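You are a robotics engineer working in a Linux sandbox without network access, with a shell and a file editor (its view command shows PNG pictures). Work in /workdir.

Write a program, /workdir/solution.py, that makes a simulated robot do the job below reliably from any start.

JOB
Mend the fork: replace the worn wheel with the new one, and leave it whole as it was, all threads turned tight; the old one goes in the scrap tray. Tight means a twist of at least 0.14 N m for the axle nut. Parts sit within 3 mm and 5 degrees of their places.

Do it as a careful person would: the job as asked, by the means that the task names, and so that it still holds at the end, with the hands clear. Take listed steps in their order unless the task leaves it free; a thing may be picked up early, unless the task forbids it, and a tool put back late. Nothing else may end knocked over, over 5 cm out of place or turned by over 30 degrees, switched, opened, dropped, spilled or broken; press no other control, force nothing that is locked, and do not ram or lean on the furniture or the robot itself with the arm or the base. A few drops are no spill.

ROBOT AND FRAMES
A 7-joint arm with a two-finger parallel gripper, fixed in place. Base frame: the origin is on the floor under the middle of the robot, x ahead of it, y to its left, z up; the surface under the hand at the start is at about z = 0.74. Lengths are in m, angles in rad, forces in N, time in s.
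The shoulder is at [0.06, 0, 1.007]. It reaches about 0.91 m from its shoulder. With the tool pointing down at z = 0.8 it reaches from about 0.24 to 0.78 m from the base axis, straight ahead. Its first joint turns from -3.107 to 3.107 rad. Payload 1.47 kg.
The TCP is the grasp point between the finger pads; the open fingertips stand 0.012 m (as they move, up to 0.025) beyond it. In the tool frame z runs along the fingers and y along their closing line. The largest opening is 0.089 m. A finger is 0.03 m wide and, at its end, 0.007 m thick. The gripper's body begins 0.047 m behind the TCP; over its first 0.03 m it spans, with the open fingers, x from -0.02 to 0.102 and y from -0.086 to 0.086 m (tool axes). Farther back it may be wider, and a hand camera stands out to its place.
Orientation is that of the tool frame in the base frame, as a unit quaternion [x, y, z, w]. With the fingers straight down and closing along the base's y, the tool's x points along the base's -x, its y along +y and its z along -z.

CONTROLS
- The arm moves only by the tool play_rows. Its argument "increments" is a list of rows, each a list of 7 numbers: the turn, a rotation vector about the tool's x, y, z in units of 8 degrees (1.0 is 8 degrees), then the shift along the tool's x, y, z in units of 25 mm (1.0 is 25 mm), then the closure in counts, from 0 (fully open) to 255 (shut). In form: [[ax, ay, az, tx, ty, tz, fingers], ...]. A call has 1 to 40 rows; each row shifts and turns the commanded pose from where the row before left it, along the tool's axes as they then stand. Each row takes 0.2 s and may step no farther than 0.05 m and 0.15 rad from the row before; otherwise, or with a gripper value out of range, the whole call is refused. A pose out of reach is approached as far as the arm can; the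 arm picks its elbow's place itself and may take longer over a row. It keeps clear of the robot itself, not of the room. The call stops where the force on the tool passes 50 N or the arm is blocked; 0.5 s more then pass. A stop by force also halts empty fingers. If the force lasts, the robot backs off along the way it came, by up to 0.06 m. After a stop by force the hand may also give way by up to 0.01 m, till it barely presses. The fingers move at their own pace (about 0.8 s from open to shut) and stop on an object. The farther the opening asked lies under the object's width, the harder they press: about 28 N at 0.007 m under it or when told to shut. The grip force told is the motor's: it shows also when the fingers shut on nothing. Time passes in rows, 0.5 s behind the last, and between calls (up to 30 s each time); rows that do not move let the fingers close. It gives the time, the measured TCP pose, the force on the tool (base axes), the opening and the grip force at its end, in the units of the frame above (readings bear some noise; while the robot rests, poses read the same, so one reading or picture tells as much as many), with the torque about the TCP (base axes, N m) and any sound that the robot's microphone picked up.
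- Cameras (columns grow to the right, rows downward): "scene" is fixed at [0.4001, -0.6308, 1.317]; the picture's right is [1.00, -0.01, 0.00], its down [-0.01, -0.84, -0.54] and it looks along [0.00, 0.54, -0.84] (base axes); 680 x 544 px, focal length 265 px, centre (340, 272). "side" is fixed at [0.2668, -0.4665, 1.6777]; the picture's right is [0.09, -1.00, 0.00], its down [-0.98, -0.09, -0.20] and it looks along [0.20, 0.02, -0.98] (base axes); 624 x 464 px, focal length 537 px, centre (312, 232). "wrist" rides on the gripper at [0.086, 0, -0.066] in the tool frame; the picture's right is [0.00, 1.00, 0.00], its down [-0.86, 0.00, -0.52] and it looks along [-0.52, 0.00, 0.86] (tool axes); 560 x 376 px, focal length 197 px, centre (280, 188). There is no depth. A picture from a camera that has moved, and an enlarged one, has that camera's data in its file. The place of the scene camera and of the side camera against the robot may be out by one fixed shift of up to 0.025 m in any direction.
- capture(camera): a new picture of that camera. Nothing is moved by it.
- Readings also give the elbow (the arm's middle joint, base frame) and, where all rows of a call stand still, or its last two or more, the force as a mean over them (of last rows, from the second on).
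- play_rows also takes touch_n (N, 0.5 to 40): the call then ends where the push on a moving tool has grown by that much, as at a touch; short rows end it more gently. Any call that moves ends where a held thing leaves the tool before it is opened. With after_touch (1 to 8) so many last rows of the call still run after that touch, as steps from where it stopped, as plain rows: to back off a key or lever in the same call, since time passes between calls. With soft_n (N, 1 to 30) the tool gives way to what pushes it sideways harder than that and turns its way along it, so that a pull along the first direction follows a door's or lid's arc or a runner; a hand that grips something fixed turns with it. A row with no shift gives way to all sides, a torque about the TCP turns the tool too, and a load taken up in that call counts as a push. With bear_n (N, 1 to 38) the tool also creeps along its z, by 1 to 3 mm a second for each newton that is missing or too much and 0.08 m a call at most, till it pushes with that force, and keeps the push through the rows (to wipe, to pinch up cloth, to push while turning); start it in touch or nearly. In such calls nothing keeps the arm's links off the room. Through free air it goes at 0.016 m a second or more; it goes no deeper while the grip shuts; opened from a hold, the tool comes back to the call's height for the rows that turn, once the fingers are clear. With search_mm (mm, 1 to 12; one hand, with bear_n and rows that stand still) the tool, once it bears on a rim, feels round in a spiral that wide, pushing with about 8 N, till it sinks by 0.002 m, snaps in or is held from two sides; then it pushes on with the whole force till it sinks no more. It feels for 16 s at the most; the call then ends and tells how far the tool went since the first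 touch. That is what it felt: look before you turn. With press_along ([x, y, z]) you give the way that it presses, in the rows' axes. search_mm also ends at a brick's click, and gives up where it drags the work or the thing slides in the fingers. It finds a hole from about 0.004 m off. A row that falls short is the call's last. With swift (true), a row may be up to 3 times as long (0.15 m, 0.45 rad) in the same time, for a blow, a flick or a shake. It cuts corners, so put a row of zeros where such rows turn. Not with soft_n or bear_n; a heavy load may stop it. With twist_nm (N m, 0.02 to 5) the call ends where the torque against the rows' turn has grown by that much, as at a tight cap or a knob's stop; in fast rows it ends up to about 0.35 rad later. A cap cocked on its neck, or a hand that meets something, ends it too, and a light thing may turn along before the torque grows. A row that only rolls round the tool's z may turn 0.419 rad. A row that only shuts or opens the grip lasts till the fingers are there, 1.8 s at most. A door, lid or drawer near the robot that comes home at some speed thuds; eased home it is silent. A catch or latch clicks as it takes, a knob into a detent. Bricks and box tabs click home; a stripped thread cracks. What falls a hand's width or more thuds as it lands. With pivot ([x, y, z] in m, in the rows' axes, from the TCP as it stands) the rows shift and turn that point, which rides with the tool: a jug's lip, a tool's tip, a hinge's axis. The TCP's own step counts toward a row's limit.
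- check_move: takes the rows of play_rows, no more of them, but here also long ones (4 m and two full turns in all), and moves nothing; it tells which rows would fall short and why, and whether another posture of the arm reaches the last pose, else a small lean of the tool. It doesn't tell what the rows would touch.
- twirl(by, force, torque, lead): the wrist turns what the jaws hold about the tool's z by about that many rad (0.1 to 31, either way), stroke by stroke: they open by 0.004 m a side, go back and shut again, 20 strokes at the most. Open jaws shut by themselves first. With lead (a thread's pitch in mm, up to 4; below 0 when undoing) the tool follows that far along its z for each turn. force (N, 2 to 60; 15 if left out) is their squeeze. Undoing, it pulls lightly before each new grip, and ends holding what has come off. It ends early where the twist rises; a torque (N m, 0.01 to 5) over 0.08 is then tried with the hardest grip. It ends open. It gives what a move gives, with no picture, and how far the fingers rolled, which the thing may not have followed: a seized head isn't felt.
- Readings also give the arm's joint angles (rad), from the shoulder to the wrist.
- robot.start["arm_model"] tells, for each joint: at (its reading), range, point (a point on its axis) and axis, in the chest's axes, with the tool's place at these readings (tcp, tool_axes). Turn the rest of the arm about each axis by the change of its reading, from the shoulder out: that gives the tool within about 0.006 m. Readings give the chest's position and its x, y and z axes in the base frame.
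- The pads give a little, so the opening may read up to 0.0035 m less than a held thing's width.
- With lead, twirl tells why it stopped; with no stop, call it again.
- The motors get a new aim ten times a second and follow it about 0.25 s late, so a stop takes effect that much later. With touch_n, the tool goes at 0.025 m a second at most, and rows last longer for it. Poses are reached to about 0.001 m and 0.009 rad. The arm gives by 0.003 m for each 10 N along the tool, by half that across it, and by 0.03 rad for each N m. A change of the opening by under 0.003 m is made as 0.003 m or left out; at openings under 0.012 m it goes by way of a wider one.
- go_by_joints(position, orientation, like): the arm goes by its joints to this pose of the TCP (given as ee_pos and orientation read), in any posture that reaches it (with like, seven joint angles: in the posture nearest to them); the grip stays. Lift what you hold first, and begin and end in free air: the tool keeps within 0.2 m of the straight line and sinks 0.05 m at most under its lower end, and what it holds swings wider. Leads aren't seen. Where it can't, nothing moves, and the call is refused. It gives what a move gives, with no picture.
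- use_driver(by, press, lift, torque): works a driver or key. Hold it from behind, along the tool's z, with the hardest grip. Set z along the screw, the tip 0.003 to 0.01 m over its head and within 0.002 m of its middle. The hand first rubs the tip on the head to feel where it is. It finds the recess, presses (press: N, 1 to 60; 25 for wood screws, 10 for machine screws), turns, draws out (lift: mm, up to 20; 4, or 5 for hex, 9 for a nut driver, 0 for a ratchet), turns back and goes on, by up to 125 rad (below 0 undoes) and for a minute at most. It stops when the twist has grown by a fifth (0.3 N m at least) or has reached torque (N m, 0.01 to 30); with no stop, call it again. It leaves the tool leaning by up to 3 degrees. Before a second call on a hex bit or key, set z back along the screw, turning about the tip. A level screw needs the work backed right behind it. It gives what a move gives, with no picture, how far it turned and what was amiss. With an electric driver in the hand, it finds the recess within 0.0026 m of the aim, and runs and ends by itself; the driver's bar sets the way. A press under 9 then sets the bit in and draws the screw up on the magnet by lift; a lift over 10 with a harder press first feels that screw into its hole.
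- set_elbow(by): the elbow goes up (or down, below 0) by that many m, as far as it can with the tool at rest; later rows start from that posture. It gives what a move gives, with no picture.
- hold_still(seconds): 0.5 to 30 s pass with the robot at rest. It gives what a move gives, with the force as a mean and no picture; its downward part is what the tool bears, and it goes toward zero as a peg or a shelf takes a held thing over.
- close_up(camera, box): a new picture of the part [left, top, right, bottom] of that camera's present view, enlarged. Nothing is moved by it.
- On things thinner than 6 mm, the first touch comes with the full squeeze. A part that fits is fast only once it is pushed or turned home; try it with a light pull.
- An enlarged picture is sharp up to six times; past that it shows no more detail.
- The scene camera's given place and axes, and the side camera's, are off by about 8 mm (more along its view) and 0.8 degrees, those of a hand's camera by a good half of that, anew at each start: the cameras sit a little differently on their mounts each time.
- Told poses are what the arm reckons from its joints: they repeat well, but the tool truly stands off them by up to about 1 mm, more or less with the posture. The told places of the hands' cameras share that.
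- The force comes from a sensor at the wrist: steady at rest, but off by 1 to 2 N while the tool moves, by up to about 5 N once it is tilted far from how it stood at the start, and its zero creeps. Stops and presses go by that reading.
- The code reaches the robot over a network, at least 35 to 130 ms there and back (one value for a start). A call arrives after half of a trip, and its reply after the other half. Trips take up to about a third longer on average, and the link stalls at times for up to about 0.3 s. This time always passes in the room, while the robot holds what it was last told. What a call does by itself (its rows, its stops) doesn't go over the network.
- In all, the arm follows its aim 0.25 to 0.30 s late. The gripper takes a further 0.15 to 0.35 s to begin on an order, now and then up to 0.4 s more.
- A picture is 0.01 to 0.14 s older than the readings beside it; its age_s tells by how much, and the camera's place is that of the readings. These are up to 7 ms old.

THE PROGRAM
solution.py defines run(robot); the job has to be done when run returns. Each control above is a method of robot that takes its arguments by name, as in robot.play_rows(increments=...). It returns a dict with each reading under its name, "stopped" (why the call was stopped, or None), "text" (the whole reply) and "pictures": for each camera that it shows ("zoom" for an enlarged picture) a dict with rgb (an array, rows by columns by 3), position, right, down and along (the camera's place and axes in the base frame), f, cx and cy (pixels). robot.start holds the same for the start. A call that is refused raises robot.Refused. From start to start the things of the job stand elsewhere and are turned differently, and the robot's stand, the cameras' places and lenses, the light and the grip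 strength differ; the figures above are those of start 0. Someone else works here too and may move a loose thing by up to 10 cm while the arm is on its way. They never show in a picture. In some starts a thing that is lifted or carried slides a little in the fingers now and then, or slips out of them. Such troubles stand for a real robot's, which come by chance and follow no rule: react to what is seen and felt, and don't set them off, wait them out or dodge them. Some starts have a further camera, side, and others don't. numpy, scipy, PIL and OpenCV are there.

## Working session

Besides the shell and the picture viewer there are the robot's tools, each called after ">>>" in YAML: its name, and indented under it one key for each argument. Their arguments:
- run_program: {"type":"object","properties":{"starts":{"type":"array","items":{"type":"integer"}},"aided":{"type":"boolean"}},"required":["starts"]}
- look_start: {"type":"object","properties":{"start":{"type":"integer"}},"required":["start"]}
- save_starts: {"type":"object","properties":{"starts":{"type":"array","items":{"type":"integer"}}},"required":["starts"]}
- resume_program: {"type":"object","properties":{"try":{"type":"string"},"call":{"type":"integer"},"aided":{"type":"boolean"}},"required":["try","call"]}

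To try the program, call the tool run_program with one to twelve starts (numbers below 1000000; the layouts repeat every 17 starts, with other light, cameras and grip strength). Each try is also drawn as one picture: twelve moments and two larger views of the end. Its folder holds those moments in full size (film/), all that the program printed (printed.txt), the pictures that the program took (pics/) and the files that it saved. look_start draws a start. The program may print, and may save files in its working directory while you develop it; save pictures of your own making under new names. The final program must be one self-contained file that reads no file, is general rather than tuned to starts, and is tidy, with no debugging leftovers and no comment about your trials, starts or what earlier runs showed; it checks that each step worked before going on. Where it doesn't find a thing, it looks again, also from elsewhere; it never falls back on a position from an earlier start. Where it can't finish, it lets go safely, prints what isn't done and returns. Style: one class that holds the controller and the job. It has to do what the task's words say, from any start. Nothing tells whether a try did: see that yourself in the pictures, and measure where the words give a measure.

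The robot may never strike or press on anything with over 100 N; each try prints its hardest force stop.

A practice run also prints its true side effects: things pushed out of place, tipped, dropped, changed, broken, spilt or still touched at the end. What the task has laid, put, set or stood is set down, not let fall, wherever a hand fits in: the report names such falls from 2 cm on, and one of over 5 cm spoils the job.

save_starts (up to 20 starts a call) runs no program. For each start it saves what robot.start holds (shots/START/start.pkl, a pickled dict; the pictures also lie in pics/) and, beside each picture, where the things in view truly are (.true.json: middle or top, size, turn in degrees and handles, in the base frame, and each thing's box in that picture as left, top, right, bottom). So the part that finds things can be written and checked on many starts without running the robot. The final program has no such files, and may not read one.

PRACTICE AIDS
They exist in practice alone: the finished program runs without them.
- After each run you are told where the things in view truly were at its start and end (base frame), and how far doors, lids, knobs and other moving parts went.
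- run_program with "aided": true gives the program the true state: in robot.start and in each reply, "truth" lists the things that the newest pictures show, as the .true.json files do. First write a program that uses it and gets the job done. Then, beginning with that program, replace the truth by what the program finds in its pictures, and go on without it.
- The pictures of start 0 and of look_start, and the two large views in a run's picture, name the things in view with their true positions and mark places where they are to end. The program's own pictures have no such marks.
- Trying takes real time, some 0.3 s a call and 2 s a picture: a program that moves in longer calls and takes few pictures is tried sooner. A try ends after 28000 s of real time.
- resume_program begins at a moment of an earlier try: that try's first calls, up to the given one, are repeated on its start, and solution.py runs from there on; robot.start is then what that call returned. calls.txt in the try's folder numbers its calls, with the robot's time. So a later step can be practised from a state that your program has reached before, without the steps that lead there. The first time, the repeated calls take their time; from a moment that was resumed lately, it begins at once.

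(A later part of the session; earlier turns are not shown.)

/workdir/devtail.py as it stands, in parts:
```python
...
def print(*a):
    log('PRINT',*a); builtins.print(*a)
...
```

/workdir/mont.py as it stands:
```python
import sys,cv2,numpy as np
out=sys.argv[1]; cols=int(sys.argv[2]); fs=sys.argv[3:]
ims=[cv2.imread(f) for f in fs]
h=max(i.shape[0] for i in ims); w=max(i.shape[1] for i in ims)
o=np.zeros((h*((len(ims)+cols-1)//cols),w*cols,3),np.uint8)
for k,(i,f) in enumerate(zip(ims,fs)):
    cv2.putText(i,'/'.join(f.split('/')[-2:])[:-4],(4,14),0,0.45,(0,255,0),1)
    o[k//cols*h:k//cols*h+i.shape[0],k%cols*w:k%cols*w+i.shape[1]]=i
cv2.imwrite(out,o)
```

```bash
cd /workdir && sed -n 830,1239p solution.py
```

```text
    def approach(self, part, pose, hold, width):
        """Brings the open fingers round a part; gives the part's pose, or None if it has moved or is blocked."""
        self.set_fingers(opening_for(width))
        clear = tips_at(opening_for(width)) + 0.008 - apply(np.linalg.inv(hold), part.points)[:, 2].min()
        over = pose @ hold @ frame((0, 0, -clear))
        self.travel(at_height(over, max(over[2, 3], self.table + CARRY_HEIGHT)))
        for back in (clear, 0.0):
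            tool = pose @ hold @ frame((0, 0, -back))
            self.move(tool, step=0.005, touch_n=5)
            expected, pose = pose, self.measure(part, pose, least=0.45, half_hidden=back == 0)
            if pose is None and part is self.fallen:      # it may lie under something
                pose = expected
            if pose is None or angle(pose, expected) > 1.0 or distance(self.tool, tool) > 0.003:
                return None
            if np.linalg.norm(middle_of(part, pose) - middle_of(part, expected)) > 0.005:
                return None
        return pose

    def take(self, part):
        """Grips a part wherever it lies and lifts it."""
        failed = []
        for _ in range(8):
            pose = self.locate(part, skip=len(failed) // 2)
            tool, grip = self.choose_grasp(part, pose, failed)
            width = grip.width
            pose = self.approach(part, pose, between(pose, tool), width)
            if pose is not None:
                self.set_fingers(width - 0.008)
                if self.grips(width):
                    self.held, self.in_hand, self.width, self.fallen = part, between(self.tool, pose), width, None
                    return self.lift(part)
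                self.set_fingers(opening_for(width))
                self.fallen = part
            failed.append(tool)
            self.back_out()
        raise RuntimeError(f'the {part.name} could not be gripped')

    def lift(self, part):
        start = self.aim
        self.measure_in_hand()
        height = max(self.table + self.carry_height(), start[2, 3] + 0.02)
        for _ in range(3):
            if self.move(at_height(self.aim, height), step=0.005, touch_n=15):
                return
            self.move(frame(GIVE * np.multiply(self.reading['force'], (1, 1, 0))) @ self.aim)   # eases off the axle
        self.move(start, step=0.003, touch_n=6)
        self.release()
        raise InterruptedError(f'the {part.name} does not come free')

    def holds_square(self):
        """Whether the held part sits in the fingers in the usual way."""
        pose = self.tool @ self.in_hand
        usual = usual_grasp(self.held, np.eye(4), 0.0)
        return (self.width == self.held.pinches[0].width and tilt_of(self.in_hand, -1) < 0.1
                and distance(pose @ usual, self.tool) < 0.008)

    def carry_height(self):
        return CARRY_HEIGHT + (0.0 if self.holds_square() else 0.035)

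    def holding_at(self, pose):
        """The tool's pose that puts the held part at this pose."""
        return pose @ np.linalg.inv(self.in_hand)

    def turned_for(self, pose, yaw):
        """A pose for a round part that lets the hand keep this yaw."""
        return pose @ frame(turn=(yaw - yaw_of(self.holding_at(pose))) * UP)

    def foot_over(self, pose):
        return lowest(self.held, self.tool @ self.in_hand) - lowest(self.held, pose)

    def bring_over(self, pose, height):
        """Brings the held part over a pose; tells whether it hangs there free and well seen."""
        self.travel(at_height(self.holding_at(pose), self.table + self.carry_height()))
        self.measure_in_hand()
        free = self.move(lifted(self.holding_at(pose), height), step=0.005, touch_n=5)
        return self.measure_in_hand() and free

    def lower_onto(self, pose, force):
        """Lowers the held part till it bears; gives how high over the pose it then is (endless if it met nothing)."""
        if self.move(lifted(self.holding_at(pose), -0.008), step=0.002, touch_n=force):
            return np.inf
        return self.foot_over(pose)

    def back_out(self):
        """Draws the open fingers back the way they point, and up."""
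        if tilt_of(self.aim, -1) > 0.2:
            self.move(lifted(self.aim @ frame((0, 0, -0.035)), 0.01), step=0.005)
        self.rise()

    def release(self, gap=None):
        part, self.held = self.held, None
        self.where[part.name] = self.tool @ self.in_hand
        if tilt_of(self.where[part.name]) > 0.15:
            self.fallen = part
        self.set_fingers(gap or opening_for(self.width))
        self.back_out()

    def parking_pose(self):
        """A pose for the held part on a bare place near the fork, as nearly upright as the hand can bring it."""
        part, lean = self.held, levelling(self.in_hand)
        outline = apply(self.in_hand, part.points[::3])
        points = np.vstack([hand_points(self.width), apply(self.in_hand, part.points)])
        height = np.max(apply(lean, points)[:, 2])

        def merit(tool):
            room = self.clearance(apply(tool, outline) * (1, 1, 0) + self.table * UP, part) - 0.025
            value = self.comfort(tool, self.width, part) + 4 * min(room, 0) + min(room, 0.02)
            value -= 0.04 * distance(tool, self.fork)
            if tilt_of(lean) > 0.45:        # the hand lies toward the table's front, and aslant to the forearm
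                aslant = abs(wrap(np.arctan2(tool[1, 2], tool[0, 2]) - self.bearing(tool)))
                value += 0.1 * tool[:3, 2] @ self.fork[:3, 1] - 0.01 * abs(self.roll(tool)) - (not 0.5 < aslant < 1.6)
            return value - tilt_of(self.within_reach(pointing_down(tool[:3, 3] + 0.11 * UP, 0.0)), -1)

        places = apply(self.fork, list(product(np.arange(-0.2, 0.24, 0.015), np.arange(-0.15, 0.06, 0.015), [height])))
        places = places[np.linalg.norm((places - self.where[TRAY.name][:3, 3])[:, :2], axis=1) > 0.07]
        yaws = self.working_yaw + (np.arange(12) * np.pi / 6 if tilt_of(lean) > 0.45 else np.zeros(1))
        return max((pointing_down(place, yaw) @ lean for place, yaw in product(places, yaws)), key=merit) @ self.in_hand

    def park(self, part):
        """Sets the held part down on the table; one that isn't held square is turned toward upright on the way."""
        for _ in range(3):
            pose = self.parking_pose()
            self.bring_over(pose, 0.012)
            if self.foot_over(pose) < 0.018 and self.lower_onto(pose, 3) < 0.005:
                if tilt_of(self.aim, -1) > 0.45:
                    self.move(lifted(self.aim, 0.001 - min(0.0, self.foot_over(pose))), step=0.002)
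                return self.release()
            self.taken_spots.append(frame(np.append(middle_of(part, pose)[:2], self.table)))
        del self.taken_spots[-3:]       # so many misses are due to how the part hangs
        self.move(at_height(self.aim, self.table), step=0.002, touch_n=3)
        self.release()
        self.fallen = part
        raise InterruptedError(f'the {part.name} could not be set down level')

    def transfer(self, part, put):
        """Takes a part and puts it somewhere, anew after each mishap."""
        for _ in range(20):
            try:
                if not self.held:
                    self.take(part)
                if self.holds_square():
                    return put(part)
                self.park(part)
            except InterruptedError as mishap:
                print(f'Trying again: {mishap}.')
        raise RuntimeError(f'the {part.name} could not be put in its place')

    def attempt(self, part, put):
        """A transfer that tells whether it worked; it may fail only with the part out of the hand and off the axle."""
        try:
            self.transfer(part, put)
        except RuntimeError as trouble:
            if self.held or distance(self.where[part.name], self.seat(part)) < 0.01:
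                raise
            print(f'For now, {trouble}.')
            self.fallen = part
            return False
        return True

    def take_off(self, part):
        """Parks a part; one that falls out of the hand's way is fetched when the wheel is off."""
        if not self.attempt(part, self.park):
            self.strays.append(part)

    def put_back(self, part, put, below):
        """Puts a part on the axle; if it falls out of the hand's way, the parts below it come off to fetch it."""
        if not self.attempt(part, put):
            for other in reversed(below):
                self.transfer(other, self.park)
            self.attempt(part, self.park)
            for other in below:
                self.transfer(other, self.mount)
            self.transfer(part, put)

    # ------------------------------------------------------------ the steps of the job

    def fork_candidates(self):
        """Rough poses of the fork: from the first pictures, then from new ones with the hand elsewhere."""
        pictures = self.robot.start['pictures']
        for bearing in (0.0, 0.8, -0.8, 1.6, -1.6, None):
            fits = []
            for picture in pictures.values():
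                view = make_view(picture, white_of(picture))
                found = seek(FORK, view, np.append(self.shoulder[:2], TABLE), 0.8, FORK.flat)
                fits += [fit(FORK, poses[0], view, depth=0.015, tilt=0.01) for poses in likeliest(FORK, found, view, 3)]
            for best in sorted(fits, key=lambda result: -result.quality)[:3]:
                if best.quality > 0.4:
                    yield frame((*best.pose[:2, 3], TABLE), yaw_of(best.pose) * UP)
            if bearing is not None:
                self.travel(self.over_table(bearing, 0.42, LOOKOUT_HEIGHT, 2.4))
                pictures = {name: self.robot.capture(camera=name)['pictures'][name] for name in pictures}

    def find_fork(self):
        """Finds the fork and gives a wide picture of the table round it."""
        for rough in self.fork_candidates():
            self.fork = rough
            self.travel(next(self.lookouts(FORK)))
            picture = self.robot.capture(camera='wrist')['pictures']['wrist']
            self.white = white_of(picture)
            pose, _ = self.measure_fork(rough, 0.035, 0.6)
            if pose is not None:
                self.fork = frame(pose[:3, 3], yaw_of(pose) * UP)
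                return picture
        raise RuntimeError('the fork was not found')

    def calibrate_camera(self):
        """Sees the fork from all round, which fixes the camera's place on the hand and the fork's on the table."""
        first = self.roll(pointing_down(self.fork[:3, 3], self.working_yaw))
        for height, shift in ((0.16, 0.0), (0.175, 0.4), (0.15, -0.4)):
            place = np.append(apply(self.fork, (0.02, 0, 0))[:2], TABLE + height)
            views, poses = [], []
            for roll in (*(np.sign(first) * np.array([2.1, 0.0, -2.1]) + shift), first):
                self.travel(pointing_down(place, self.bearing(frame(place)) + roll))
                pose, view = self.measure_fork(self.fork, 0.012, 0.45)
                if pose is not None:
                    views.append(view)
                    poses.append(pose)
            if len(views) == 4:
                correction, fork, agreement = calibrate(views, poses)
                if agreement > 0.8:
                    self.correction, self.fork = correction, fork
                    return
        raise RuntimeError('the fork could not be measured')

    def feel_nut(self, margin):
        """How far the nut's top lies over where it is thought to be when it is home."""
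        top = pointing_down(apply(self.seat(NUT), (0, 0, NUT.blocks[0][3] + TIPS)), self.working_yaw)
        self.move(lifted(top, margin))
        self.set_fingers(0)
        if self.move(lifted(top, -margin), step=0.002, touch_n=3):
            raise RuntimeError('the nut was not felt on the axle')
        height = self.tool[2, 3] - top[2, 3]
        self.move(lifted(self.aim, 0.02), step=0.01)
        return height

    def survey(self):
        picture = self.find_fork()
        self.calibrate_camera()
        height = self.feel_nut(0.025)
        self.correction[:3, 3] += height * UP @ (self.tool @ self.camera_on_tool)[:3, :3]
        self.fork = lifted(self.fork, height)
        self.table = self.fork[2, 3]
        view = make_view(picture, self.white, self.correction)
        known = [(FORK, self.fork), (OLD, self.seat(OLD)), (NUT, self.seat(NUT))]
        for thing in (NEW, TRAY):
            found = seek(thing, view, self.fork[:3, 3], 0.4, thing.flat)
            guesses = [poses[0] for poses in likeliest(thing, found, view, 2)]
            best = best_fit(thing, guesses, view, depth=0.001, tilt=0.005)
            if best.quality > 0.4:
                self.where[thing.name] = best.pose
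                known.append((thing, best.pose))
        self.room = map_table(view, self.fork, known)
        for thing in (NEW, TRAY):
            if thing.name not in self.where:
                self.locate(thing)
        self.where.update({part.name: self.seat(part) for part in (OLD, LEG, NUT)})

    def twirl(self, foot, **arguments):
        """Turns the nut, whose foot is at this height over its seat; gives its new height and why it stopped."""
        self.move(usual_grasp(NUT, lifted(self.seat(NUT), foot), yaw_of(self.aim)), step=0.003, touch_n=10)
        stopped = self.command('twirl', **arguments) or ''
        self.aim = self.tool
        self.closure = round(255 * (1 - self.reading['finger_gap'] / OPEN))
        foot -= self.reading['fingers rolled'] * PITCH / (2 * np.pi)
        return float(np.clip(foot, 0, AXLE_TOP - NUT.seat)), stopped

    def pulls_free(self, width):
        """Tries the nut with a light pull; it stays in the fingers only if it comes."""
        self.set_fingers(width - 0.008)
        if self.move(lifted(self.aim, 0.01), step=0.002, touch_n=12):
            return True
        self.set_fingers(opening_for(width))
        return False

    def unscrew(self, foot=0.0):
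        """Turns the nut off its thread; it ends in the fingers or loose on the axle's tip."""
        width = NUT.pinches[0].width
        self.set_fingers(opening_for(width))
        self.travel(at_height(usual_grasp(NUT, self.seat(NUT), self.working_yaw), self.table + CARRY_HEIGHT))
        for _ in range(10):
            foot, stopped = self.twirl(foot, by=-31, force=40, lead=-1000 * PITCH)
            if 'come off' in stopped or 'nothing' in stopped or foot > LAST_TURN and self.pulls_free(width):
                self.where[NUT.name] = lifted(self.seat(NUT), foot)
                if self.grips(width):
                    self.closure = round(255 * (1 - (width - 0.008) / OPEN))
                    self.held, self.in_hand, self.width = NUT, np.linalg.inv(usual_grasp(NUT, np.eye(4), 0.0)), width
                return
        raise RuntimeError('the nut did not come off its thread')

    def remove_nut(self):
        self.unscrew()
        self.take_off(NUT)

    def remove_wheel(self):
        if not (self.attempt(OLD, self.scrap) or self.is_scrapped()):
            raise RuntimeError('the worn wheel is not in the tray')
        for part in self.strays:
            self.transfer(part, self.park)

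    def scrap(self, wheel):
        """Sets the held wheel down in the tray, with the fingers toward the tray's far ends."""
        for _ in range(4):
            tray = self.locate(TRAY)
            floor = frame((*tray[:2, 3], self.table + TRAY_FLOOR))
            tools = [usual_grasp(wheel, floor, yaw_of(tray) + turn) for turn in np.arange(24) * np.pi / 12]
            pose = self.turned_for(floor, yaw_of(max(tools, key=lambda tool: self.comfort(tool, self.width, wheel))))
            self.bring_over(pose, TRAY.blocks[0][3] + 0.014)
            now = self.measure(TRAY, tray, least=0.35)
            if now is not None and distance(now, tray) < 0.008 and self.lower_onto(pose, 4) < 0.014:
                self.release(self.width + 0.008)
                if not self.is_scrapped():
                    raise InterruptedError('the worn wheel is not in the tray')
                return
        raise RuntimeError('the worn wheel could not be set down in the tray')

    def is_scrapped(self):
        wheel = between(self.locate(TRAY), self.locate(OLD))
        return bool(np.all(np.abs(middle_of(OLD, wheel)[:2]) < (0.03, 0.04)) and lowest(OLD, wheel) < 0.012)

    def thread_on(self, part, rest):
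        """Lowers the held part over the axle till its foot is at most this far over its seat."""
        for _ in range(3):
            yaw = self.working_yaw
            pose = self.seat(part) if part is LEG else self.turned_for(self.seat(part), yaw)
            hover = AXLE_TOP - part.seat + 0.006
            if not (self.bring_over(pose, hover) and self.holds_square()):
                break
            self.move(lifted(self.holding_at(pose), hover), step=0.002)
            if self.lower_onto(lifted(pose, rest - 0.002), 6) <= 0.002:
                return
            self.command('play_rows', increments=[[0, 0, 0, 0, 0, 0, self.closure]] * 15, bear_n=10, search_mm=4)
            self.aim = self.tool
            self.measure_in_hand()
            if self.foot_over(pose) <= rest:
                return
        self.park(part)
        raise InterruptedError(f'the {part.name} did not go onto the axle')

    def mount(self, part):
        self.thread_on(part, 0.002)
        self.release()
        pose = self.measure(part, self.seat(part))
        if pose is None or distance(pose, self.seat(part)) > 0.003 or angle(pose, self.seat(part)) > 0.06:
            raise InterruptedError(f'the {part.name} does not sit in its place')

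    def twist_of_nut(self):
        """Twists the nut on with the hardest grip; gives the twist that it held against."""
        self.set_fingers(0)
        twist, zero = 0.0, self.reading['torque'][2]
        for _ in range(4):
            self.command('play_rows', increments=[[0, 0, 0.5, 0, 0, 0, 255]])
            twist = max(twist, self.reading['torque'][2] - zero)
        self.set_fingers(opening_for(self.width))
        self.aim = self.tool
        return twist

    def screw_on(self, nut):
        self.thread_on(nut, AXLE_TOP - nut.seat)
        foot = self.foot_over(self.seat(nut))
        self.held = None
        self.where[nut.name] = self.seat(nut)
        for _ in range(7):
            foot, stopped = self.twirl(foot, by=31, force=20, torque=TIGHT + 0.01, lead=1000 * PITCH)
            tight = stopped and 'nothing' not in stopped and self.twist_of_nut() >= TIGHT
            if tight or 'nothing' in stopped:
                break
        self.rise()
        if not tight:
            self.fallen = nut
            raise InterruptedError('the nut did not come tight')
        foot = self.feel_nut(0.015)
        if foot > 0.002:
            self.unscrew(foot)
            raise InterruptedError('the nut came tight before it was home')

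    def finish(self):
        self.set_fingers(OPEN)
        if not self.is_scrapped():
            self.transfer(OLD, self.scrap)
        self.rise(0.24)

    def let_go(self):
        """Sets down what is held and takes the hand clear."""
        if self.held:
            with suppress(InterruptedError, self.robot.Refused):
                self.park(self.held)
        self.held = None
        self.set_fingers(min(OPEN, self.reading['finger_gap'] + 0.012))
        self.rise(0.24)

    def work(self):
        steps = [('find the fork and its parts', self.survey),
                 ('take the axle nut off', self.remove_nut),
                 ('take the fork leg off', lambda: self.take_off(LEG)),
                 ('put the worn wheel in the scrap tray', self.remove_wheel),
                 ('fit the new wheel', lambda: self.transfer(NEW, self.mount)),
                 ('put the fork leg back', lambda: self.put_back(LEG, self.mount, [NEW])),
                 ('screw the axle nut tight', lambda: self.put_back(NUT, self.screw_on, [NEW, LEG])),
                 ('check the tray and clear the hand', self.finish)]
        for number, (_, step) in enumerate(steps):
            try:
                step()
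            except (RuntimeError, InterruptedError, self.robot.Refused) as trouble:
                print(f'Stopped: {trouble}. Not done: {"; ".join(name for name, _ in steps[number:])}.')
                return self.let_go()
        print('Done: the new wheel is fitted, the nut is home and tight, and the worn wheel lies in the tray.')


def run(robot):
    ForkRepair(robot).work()
```

```bash
cd /workdir && sed -n 30,225p runs/050_start504/calls.txt | cut -c1-140; ls runs/050_start504/pics | grep png | head -150 | tr '\n' ' '
```

```text
30 249.2 s capture
31 249.2 s close_up
32 249.3 s close_up
33 249.8 s close_up
34 249.8 s close_up
35 250.6 s close_up
36 250.8 s close_up
37 250.9 s close_up
38 251.6 s close_up
39 251.7 s close_up
40 255.6 s play_rows
41 255.7 s capture
42 255.7 s close_up
43 255.8 s close_up
44 256.2 s close_up
45 256.9 s close_up
46 257.0 s close_up
47 257.6 s close_up
48 260.1 s play_rows
49 260.1 s capture
50 260.2 s close_up
51 260.3 s close_up
52 261.0 s close_up
53 262.6 s play_rows
54 267.9 s play_rows
55 268.0 s capture
56 268.1 s close_up
57 268.1 s close_up
58 268.5 s close_up
59 269.3 s close_up
60 269.4 s close_up
61 269.6 s close_up
62 270.2 s close_up
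63 274.1 s play_rows
64 274.1 s capture
65 274.2 s close_up
66 274.3 s close_up
67 274.7 s close_up
68 275.6 s close_up
69 275.8 s close_up
70 275.9 s close_up
71 276.2 s close_up
72 278.7 s play_rows
73 278.7 s capture
74 278.8 s close_up
75 278.9 s close_up
76 279.6 s close_up
77 281.6 s play_rows
78 287.0 s play_rows
79 287.1 s capture
80 287.1 s close_up
81 287.2 s close_up
82 287.6 s close_up
83 288.1 s close_up
84 288.2 s close_up
85 288.4 s close_up
86 292.3 s play_rows
87 292.3 s capture
88 292.4 s close_up
89 292.5 s close_up
90 292.9 s close_up
91 293.5 s close_up
92 293.6 s close_up
93 295.9 s play_rows
94 296.0 s capture
95 296.0 s close_up
96 296.1 s close_up
97 296.8 s close_up
98 302.1 s play_rows
99 302.2 s capture
100 302.2 s close_up
101 302.3 s close_up
102 302.8 s close_up
103 302.8 s close_up
104 304.4 s close_up
105 304.6 s close_up
106 305.8 s play_rows
107 305.9 s close_up
108 307.4 s play_rows
109 321.8 s play_rows
110 329.0 s play_rows
111 332.8 s play_rows
112 332.9 s close_up
113 334.7 s play_rows
114 334.8 s close_up
115 337.2 s play_rows
116 338.6 s play_rows
117 340.1 s play_rows
118 342.4 s play_rows
119 342.5 s capture
120 342.6 s close_up
121 342.6 s close_up
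122 343.7 s close_up
123 345.2 s play_rows
124 346.0 s play_rows
125 346.1 s capture
126 346.1 s close_up
127 346.2 s close_up
128 346.6 s close_up
129 347.3 s close_up
130 347.4 s close_up
131 348.3 s play_rows
132 349.9 s play_rows
133 349.9 s capture
134 350.0 s close_up
135 350.0 s close_up
136 350.5 s close_up
137 351.2 s close_up
138 351.3 s close_up
139 353.0 s play_rows
140 354.9 s play_rows
141 355.0 s capture
142 355.1 s close_up
143 355.1 s close_up
144 355.5 s close_up
145 356.3 s close_up
146 356.4 s close_up
147 356.5 s close_up
148 357.1 s close_up
149 359.4 s play_rows
150 360.2 s play_rows
151 360.3 s capture
152 360.3 s close_up
153 360.4 s close_up
154 360.8 s close_up
155 361.3 s close_up
156 361.5 s close_up
157 361.6 s close_up
158 364.7 s play_rows
159 364.7 s close_up
160 366.4 s play_rows
161 367.2 s play_rows
162 367.2 s capture
163 367.3 s close_up
164 367.4 s close_up
165 367.8 s close_up
166 368.9 s close_up
167 368.9 s close_up
168 369.1 s close_up
169 369.8 s close_up
170 371.7 s play_rows
171 381.2 s play_rows
172 381.3 s capture
173 381.4 s close_up
174 381.4 s close_up
175 382.4 s close_up
176 382.5 s close_up
177 382.6 s close_up
178 382.9 s close_up
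179 383.1 s close_up
180 386.9 s play_rows
181 386.9 s capture
182 387.0 s close_up
183 387.1 s close_up
184 387.5 s close_up
185 388.1 s close_up
186 388.2 s close_up
187 390.5 s play_rows
188 390.5 s capture
189 390.6 s close_up
190 390.7 s close_up
191 391.4 s close_up
192 396.7 s play_rows
193 396.8 s capture
194 396.8 s close_up
195 396.9 s close_up
196 397.3 s close_up
197 397.4 s close_up
198 398.7 s close_up
199 398.8 s close_up
200 400.1 s play_rows
201 400.1 s close_up
202 401.1 s play_rows
203 415.3 s play_rows
204 422.5 s play_rows
205 426.2 s play_rows
206 426.3 s close_up
207 428.0 s play_rows
208 428.8 s play_rows
209 428.8 s close_up
210 430.8 s play_rows
211 430.8 s close_up
212 437.0 s play_rows
213 437.8 s play_rows
214 444.3 s play_rows
215 446.7 s play_rows
216 446.7 s close_up
217 452.7 s play_rows
218 452.8 s close_up
219 455.3 s play_rows
220 456.1 s play_rows
221 457.5 s play_rows
222 459.9 s play_rows
223 461.5 s play_rows
224 462.3 s play_rows
225 464.8 s play_rows
000_scene.png 000_side.png 000_wrist.png 004_wrist.png 005_zoom.png 009_zoom.png 011_zoom.png 014_zoom.png 017_zoom.png 039_wrist.png 040_zoom.png 041_zoom.png 042_zoom.png 043_zoom.png 044_zoom.png 045_zoom.png 046_zoom.png 047_zoom.png 048_zoom.png 050_wrist.png 051_zoom.png 052_zoom.png 053_zoom.png 055_zoom.png 056_zoom.png 057_zoom.png 059_wrist.png 060_zoom.png 061_zoom.png 062_zoom.png 065_wrist.png 066_zoom.png 067_zoom.png 068_zoom.png 069_zoom.png 070_zoom.png 071_zoom.png 072_zoom.png 075_wrist.png 076_zoom.png 077_zoom.png 078_zoom.png 079_zoom.png 080_zoom.png 081_zoom.png 082_zoom.png 084_wrist.png 085_zoom.png 086_zoom.png 087_zoom.png 091_wrist.png 092_zoom.png 093_zoom.png 094_zoom.png 095_zoom.png 096_zoom.png 097_zoom.png 099_wrist.png 100_zoom.png 101_zoom.png 102_zoom.png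 103_zoom.png 104_zoom.png 106_wrist.png 107_zoom.png 108_zoom.png 109_zoom.png 111_wrist.png 113_zoom.png 114_zoom.png 115_zoom.png 116_zoom.png 117_zoom.png 118_zoom.png 120_zoom.png 126_zoom.png 128_zoom.png 134_wrist.png 135_zoom.png 136_zoom.png 137_zoom.png 140_wrist.png 141_zoom.png 142_zoom.png 143_zoom.png 144_zoom.png 145_zoom.png 148_wrist.png 149_zoom.png 150_zoom.png 151_zoom.png 152_zoom.png 153_zoom.png 156_wrist.png 157_zoom.png 158_zoom.png 159_zoom.png 160_zoom.png 161_zoom.png 162_zoom.png 163_zoom.png 167_wrist.png 168_zoom.png 169_zoom.png 170_zoom.png 171_zoom.png 172_zoom.png 173_zoom.png 175_zoom.png 178_wrist.png 179_zoom.png 180_zoom.png 181_zoom.png 182_zoom.png 183_zoom.png 184_zoom.png 185_zoom.png 189_wrist.png 190_zoom.png 191_zoom.png 192_zoom.png 193_zoom.png 194_zoom.png 195_zoom.png 196_zoom.png 198_wrist.png 199_zoom.png 200_zoom.png 201_zoom.png 202_zoom.png 203_zoom.png 205_wrist.png 206_zoom.png 207_zoom.png 208_zoom.png 210_wrist.png 211_zoom.png 212_zoom.png 213_zoom.png 214_zoom.png 215_zoom.png 216_zoom.png 218_zoom.png 224_zoom.png 227_zoom.png 229_zoom.png 235_zoom.png 237_zoom.png 247_wrist.png 248_zoom.png 
```

```bash
cd /workdir && P=runs/050_start504/pics && python mont.py /workdir/m504a.png 4 $P/039_wrist.png $P/050_wrist.png $P/059_wrist.png $P/065_wrist.png $P/075_wrist.png $P/084_wrist.png $P/091_wrist.png $P/099_wrist.png $P/106_wrist.png $P/111_wrist.png $P/118_zoom.png $P/120_zoom.png $P/126_zoom.png $P/128_zoom.png $P/134_wrist.png $P/140_wrist.png && python -c "
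from PIL import Image; print(Image.open('/workdir/m504a.png').size)"; ls runs/050_start504/film
```

```text
(2240, 1504)
00_0s.png
01_22s.png
02_42s.png
03_181s.png
04_270s.png
05_322s.png
06_381s.png
07_461s.png
08_546s.png
09_609s.png
10_772s.png
11_884s.png
```

View /workdir/m504a.png

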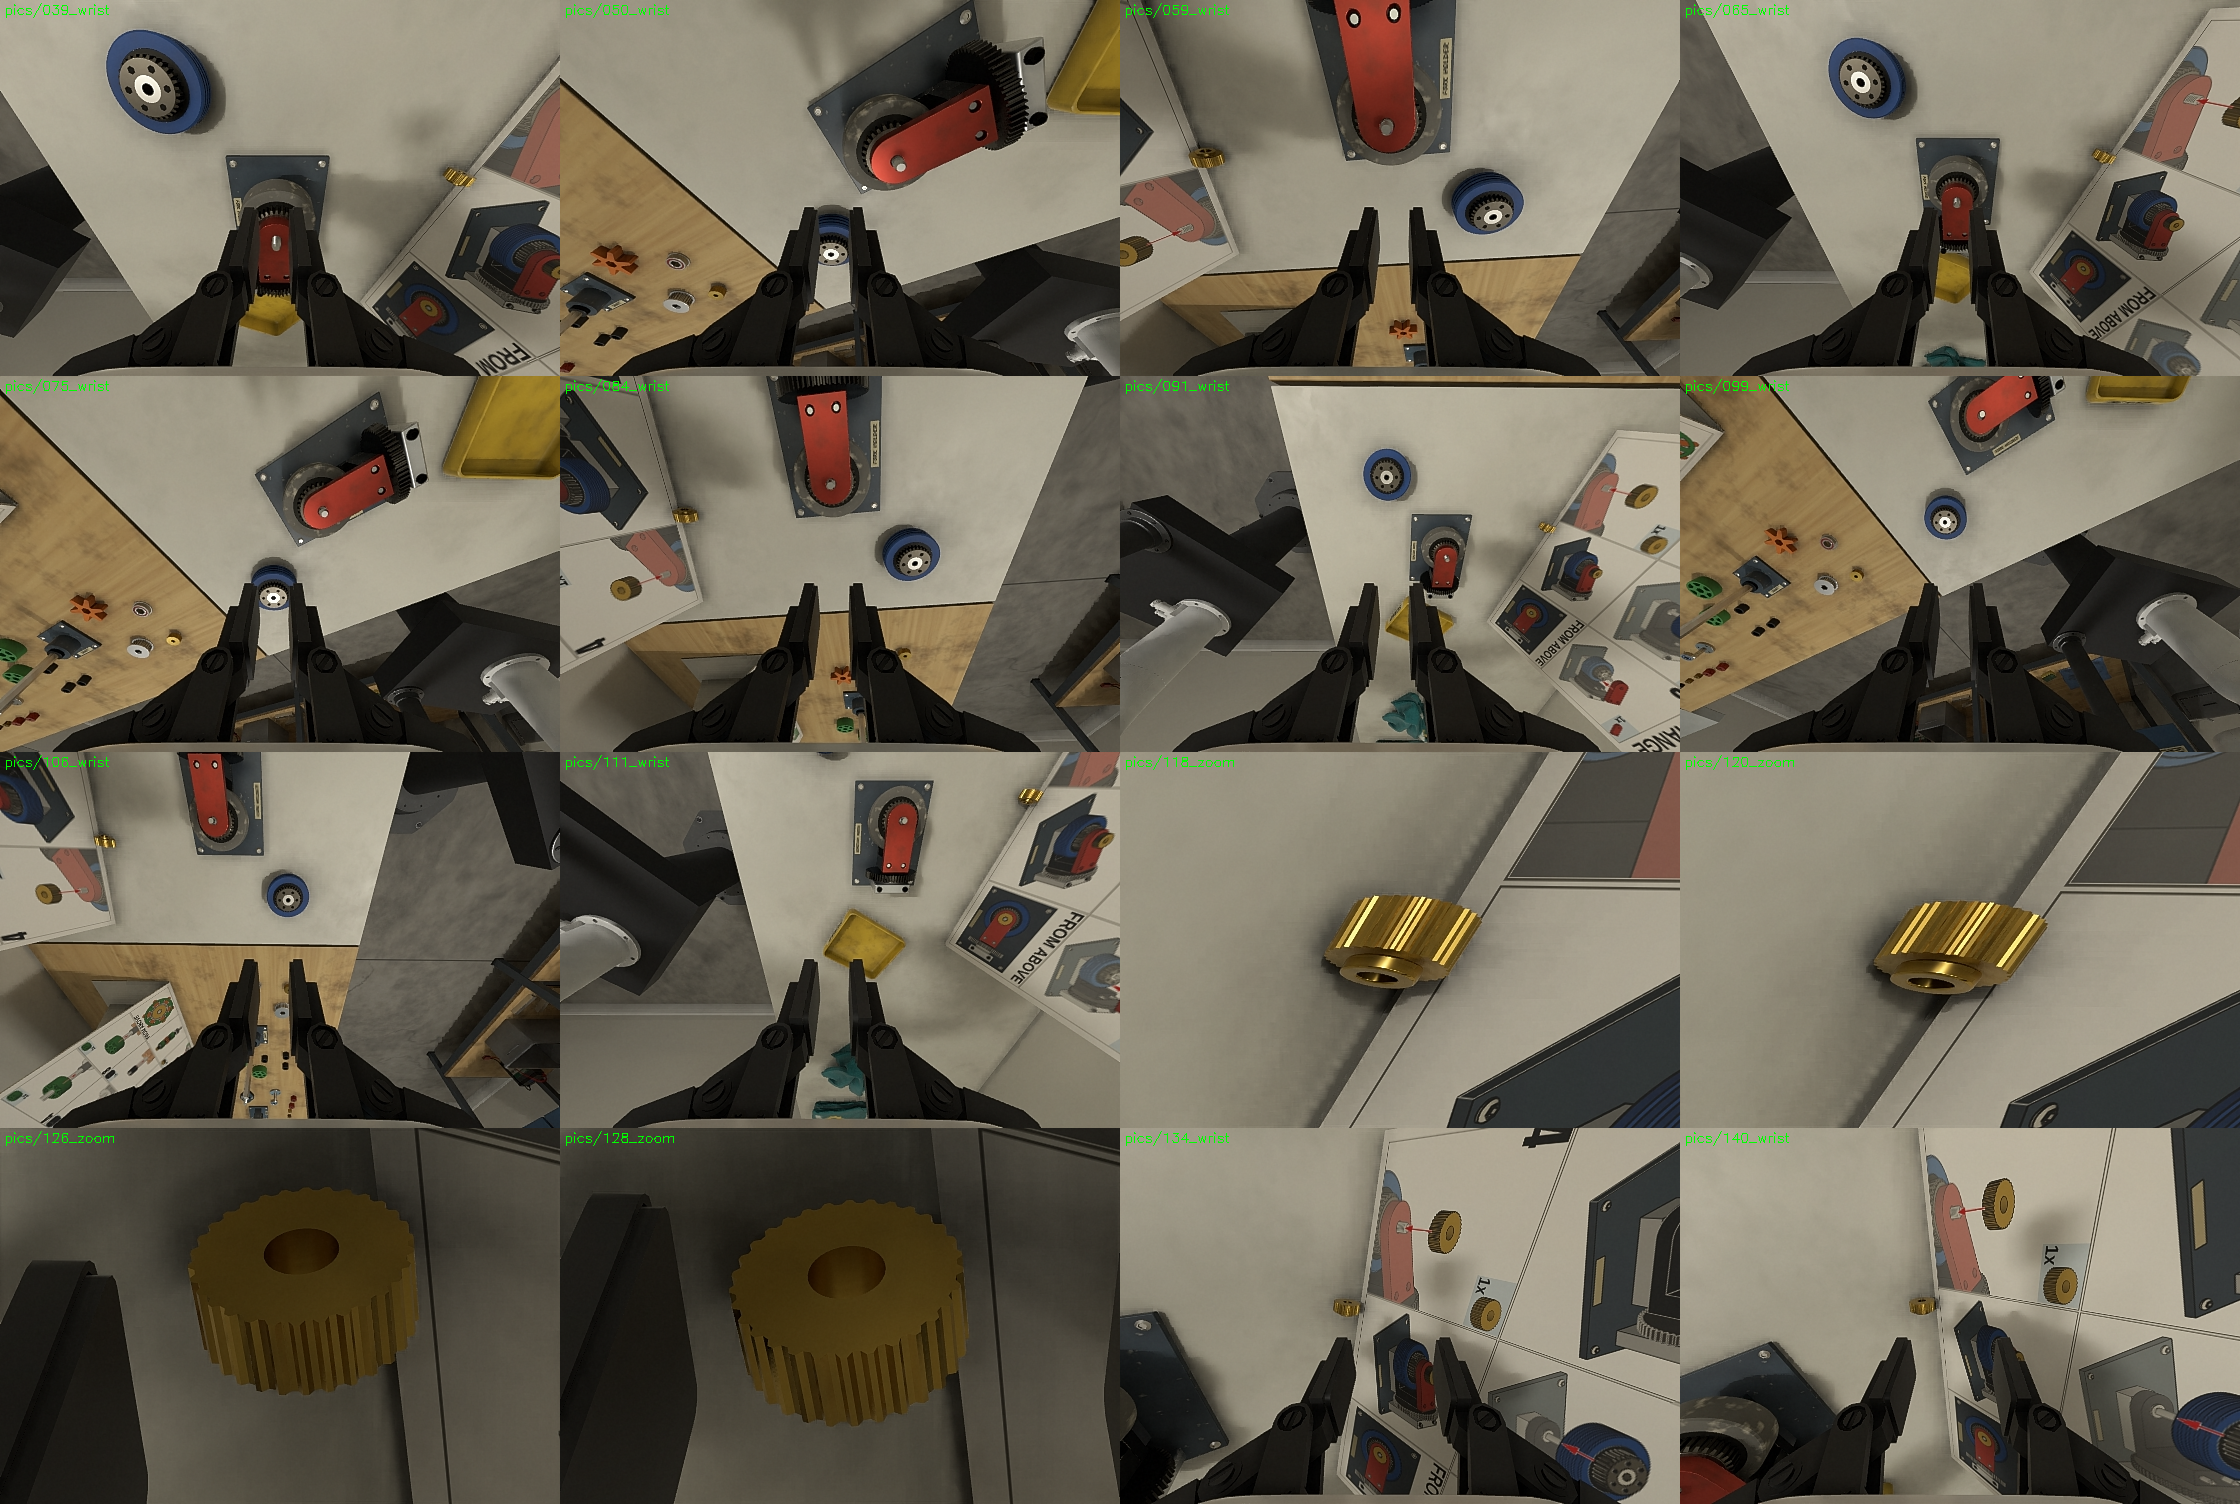

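```bash
cd /workdir && cat mk.py && echo ------- && cat lg.py && echo ------- && cat chaos.py && echo ------- && cat staged.py && echo ------- && cat staged2.py && ls *.py
```

```text
import sys,zlib,base64
# mk.py tail.py [state.pkl]
src=open('main.py').read()+open('devtail.py').read()
if len(sys.argv)>2: src+='\nBLOB='+repr(base64.b64encode(zlib.compress(open(sys.argv[2],'rb').read())))+'\n'
if len(sys.argv)>1: src+=open(sys.argv[1]).read()
open('solution.py','w').write(src)
-------
import sys,glob,re
# lg.py runprefix : compact story of each run
for d in sorted(glob.glob(f'runs/{sys.argv[1]}*')):
    L=open(d+'/log.txt').read().split('\n'); print('#',d[5:]); nn=0
    for l in L:
        if re.match(r'  spot \d+ None',l): nn+=1; continue
        if re.match(r'DROP|UNWIND|SHORT|PRINT (?!Done|.*slipped)|END|Traceback|\w*Error|  spot',l) or ('stop' in l and not re.search('asked|come off|sank',l)):
            l=re.sub(r'; the commanded pose[^\[]*',' ',l); l=re.sub(r'(\d)\.\d(?=[ \]])',r'\1',l); l=re.sub(' +',' ',l)
            print('  ',(f'({nn} none)' if nn else '')+l[:120]); nn=0
-------

# ---- practice harness: lets go of the held part at random moments, to exercise the recovery code
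import random
P_DROP, MAX_DROPS, ONLY = 0.4, 4, None
class Dropper(Spy):
    def play_rows(s, **k):
        j=s.j; rows=k['increments']; call=Spy.__getattr__(s,'play_rows')
        if not j.held: s.left=None
        elif s.left is None:
            fresh=j.tool[2,3]-j.table>0.045
            go=s.drops<MAX_DROPS and (ONLY is None or j.held.name in ONLY) and s.rng.random()<P_DROP*(1.6 if fresh else 1)*(0.3 if not j.holds_square() else 1)
            s.left=s.rng.randrange(3,26) if go else 10**6
        if j.held and 'bear_n' not in k and np.abs(np.array(rows)[:,:6]).sum()>0:
            n=s.left; s.left-=len(rows)
            if s.left<0:
                n=max(n,1); c=int(max(0,255*(1-(j.width+0.02)/OPEN)))
                z=j.tool[2,3]-0.025*np.sum(np.array(rows)[:n,5]); s.left=10**6
                if z>j.table+0.055 and z>j.tool[2,3]-0.02:
                    s.drops+=1; n=min(n,len(rows)-1)
                    o=call(**dict(k,increments=rows[:n]+[r[:6]+[c] for r in rows[n:n+3]]))
                    call(increments=[[0,0,0,0,0,0,c]]*3)
                    o=call(increments=[[0,0,0,0,0,0,min(255,j.closure+12)]])
                    t=s.T.get(NAMES.get(j.held.name,j.held.name))
                    log('DROP',s.n,j.held.name,'from',between(j.fork,frame(o['ee_pos']))[:3,3]*1000,'to',apply(np.linalg.inv(j.fork),t['centre'])*1000,'tilt',t['tilt'])
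                    o['stopped']='dropped'
                    return o
        return call(**k)
def run(robot):
    s=Dropper(robot); s.drops=0; s.left=None; s.rng=random.Random(int(robot.start['pictures']['wrist']['rgb'].sum())); s.j=ForkRepair(s)
    try: s.j.work()
    except Exception: log(traceback.format_exc()); raise
    log('END',s.n,s.t,time.process_time(),'elbow',s.low,'wound',round(s.wound,2))
-------

# ---- practice harness: puts parts in awkward places to exercise the recovery code
import random
class J(ForkRepair):
    todo={'worn wheel','fork leg','axle nut'}
    def fumble(self):
        c=int(max(0,255*(1-(self.width+0.012)/OPEN)))
        self.robot.play_rows(increments=[[0]*6+[c]]*3)
        self.robot.play_rows(increments=[[0,0,0,0,0,-1,c]]*4)
        self.todo=self.todo-{self.held.name}
        t=self.robot.T.get(NAMES.get(self.held.name,self.held.name))
        log('DROP',self.robot.n,self.held.name,'to',apply(np.linalg.inv(self.fork),t['centre'])*1000,'tilt',t['tilt'])
        self.closure=min(255,self.closure+12)
        self.command('play_rows',increments=[[0]*6+[self.closure]])
    def lower_onto(self,pose,force):
        if self.held is OLD and OLD.name in self.todo and force==4:
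            t=self.where[TRAY.name]; r=self.rng
            self.move(frame(t[:3,:3]@(r.choice((-1,1))*r.uniform(.008,.014),r.choice((-1,1))*r.uniform(.018,.024),-0.006))@self.aim,touch_n=3); self.fumble()
        return super().lower_onto(pose,force)
    def mount(self,part):
        if part is NEW and NUT.name in self.todo:       # the nut goes under the wheel's place first
            self.park(NEW); self.take(NUT); a=self.rng.uniform(2.0,4.3)
            pose=self.turned_for(self.fork@frame((0.036*np.cos(a),0.036*np.sin(a),0.0075)),self.working_yaw)
            self.bring_over(pose,0.03); self.lower_onto(pose,3); self.release(); self.todo=self.todo-{NUT.name}
            log('DROP staged nut',np.degrees(a)); self.fallen=None; self.take(NEW)
        super().mount(part)
def run(robot):
    s=Spy(robot); j=J(s); j.rng=random.Random(int(robot.start['pictures']['wrist']['rgb'].sum()))
    try: j.work()
    except Exception: log(traceback.format_exc()); raise
    log('END',s.n,s.t,time.process_time(),'elbow',s.low,'wound',round(s.wound,2))
-------

# ---- practice harness: wheel let go over the axle's tip, leg gripped by its ends
import random
class J(ForkRepair):
    drops=3; ends=2
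    def scrap(self,wheel):
        if self.drops and np.linalg.norm(between(self.fork,self.tool)[:2,3])<0.02:
            self.drops-=1; a=self.rng.uniform(0,6.28); d=self.rng.uniform(0.0015,0.005)
            pose=self.turned_for(self.fork@frame((d*np.cos(a),d*np.sin(a),AXLE_TOP+self.rng.uniform(0.003,0.02))),self.working_yaw)
            self.move(self.holding_at(pose),touch_n=5)
            self.robot.play_rows(increments=[[0]*7]*3)
            self.robot.play_rows(increments=[[0,0,0,0,0,-1,0]]*3)
            t=self.robot.T.get(self.held.name)
            log('DROP',self.robot.n,self.held.name,'to',apply(np.linalg.inv(self.fork),t['centre'])*1000,'tilt',t['tilt'])
            self.closure=min(255,self.closure+12)
            self.command('play_rows',increments=[[0]*6+[self.closure]])
        return super().scrap(wheel)
    def choose_grasp(self,part,pose,failed):
        if part is LEG and self.ends and pose[2,3]<self.table+0.01:
            self.ends-=1
            c=[g for g in grasps(part,pose) if g[1] is LEG.pinches[2] and self.comfort(g[0],0.08,part)>0 and tilt_of(g[0],-1)>0.1]
            if c: log('DROP ends'); return self.rng.choice(c)
        return super().choose_grasp(part,pose,failed)
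    def screw_on(self,nut): raise RuntimeError('enough')
def run(robot):
    s=Spy(robot); j=J(s); j.rng=random.Random(int(robot.start['pictures']['wrist']['rgb'].sum()))
    try: j.work()
    except Exception: log(traceback.format_exc()); raise
    log('END',s.n,s.t,time.process_time(),'elbow',s.low,'wound',round(s.wound,2))
aided.py
ba.py
ba2.py
ba3.py
ba4.py
base.py
chaos.py
chaos_old.py
dat.py
dev.py
devtail.py
e1.py
e2.py
e3.py
e4.py
e5.py
e6.py
e7.py
e8.py
ed1.py
ed10.py
ed11.py
ed12.py
ed13.py
ed14.py
ed15.py
ed2.py
ed3.py
ed4.py
ed5.py
ed6.py
ed7.py
ed8.py
ed9.py
exp1.py
exp2.py
exp3.py
exp4.py
flip.py
hub.py
kv.py
lg.py
main.py
main_v1.py
main_v2.py
main_v3.py
main_v4.py
main_v5.py
main_v6.py
main_v7.py
mk.py
mont.py
rv.py
solution.py
staged.py
staged2.py
t1.py
t10.py
t11.py
t12.py
t2.py
t3.py
t4.py
t5.py
t6.py
t7.py
t8.py
t9.py
tl.py
tray_drop.py
vis.py
```

```bash
cd /workdir && sed -n 1,30p runs/050_start504/calls.txt | tr '\n' ';'; P=runs/050_start504/pics && python mont.py /workdir/m504b.png 3 $P/210_wrist.png $P/216_zoom.png $P/218_zoom.png $P/224_zoom.png $P/227_zoom.png runs/050_start504/film/05_322s.png
```

```text
1 6.1 s play_rows;2 7.3 s play_rows;3 7.4 s capture;4 7.4 s close_up;5 11.0 s play_rows;6 12.8 s play_rows;7 12.8 s close_up;8 17.4 s play_rows;9 17.4 s close_up;10 21.9 s play_rows;11 22.0 s close_up;12 28.0 s play_rows;13 28.1 s close_up;14 29.8 s play_rows;15 31.7 s play_rows;16 35.6 s play_rows;17 36.8 s play_rows;18 38.6 s play_rows;19 39.4 s play_rows;20 42.2 s play_rows;21 116.5 s twirl;22 117.2 s play_rows;23 180.8 s twirl;24 181.6 s play_rows;25 243.2 s twirl;26 244.3 s play_rows;27 246.2 s play_rows;28 246.9 s play_rows;29 249.1 s play_rows;30 249.2 s capture;
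```

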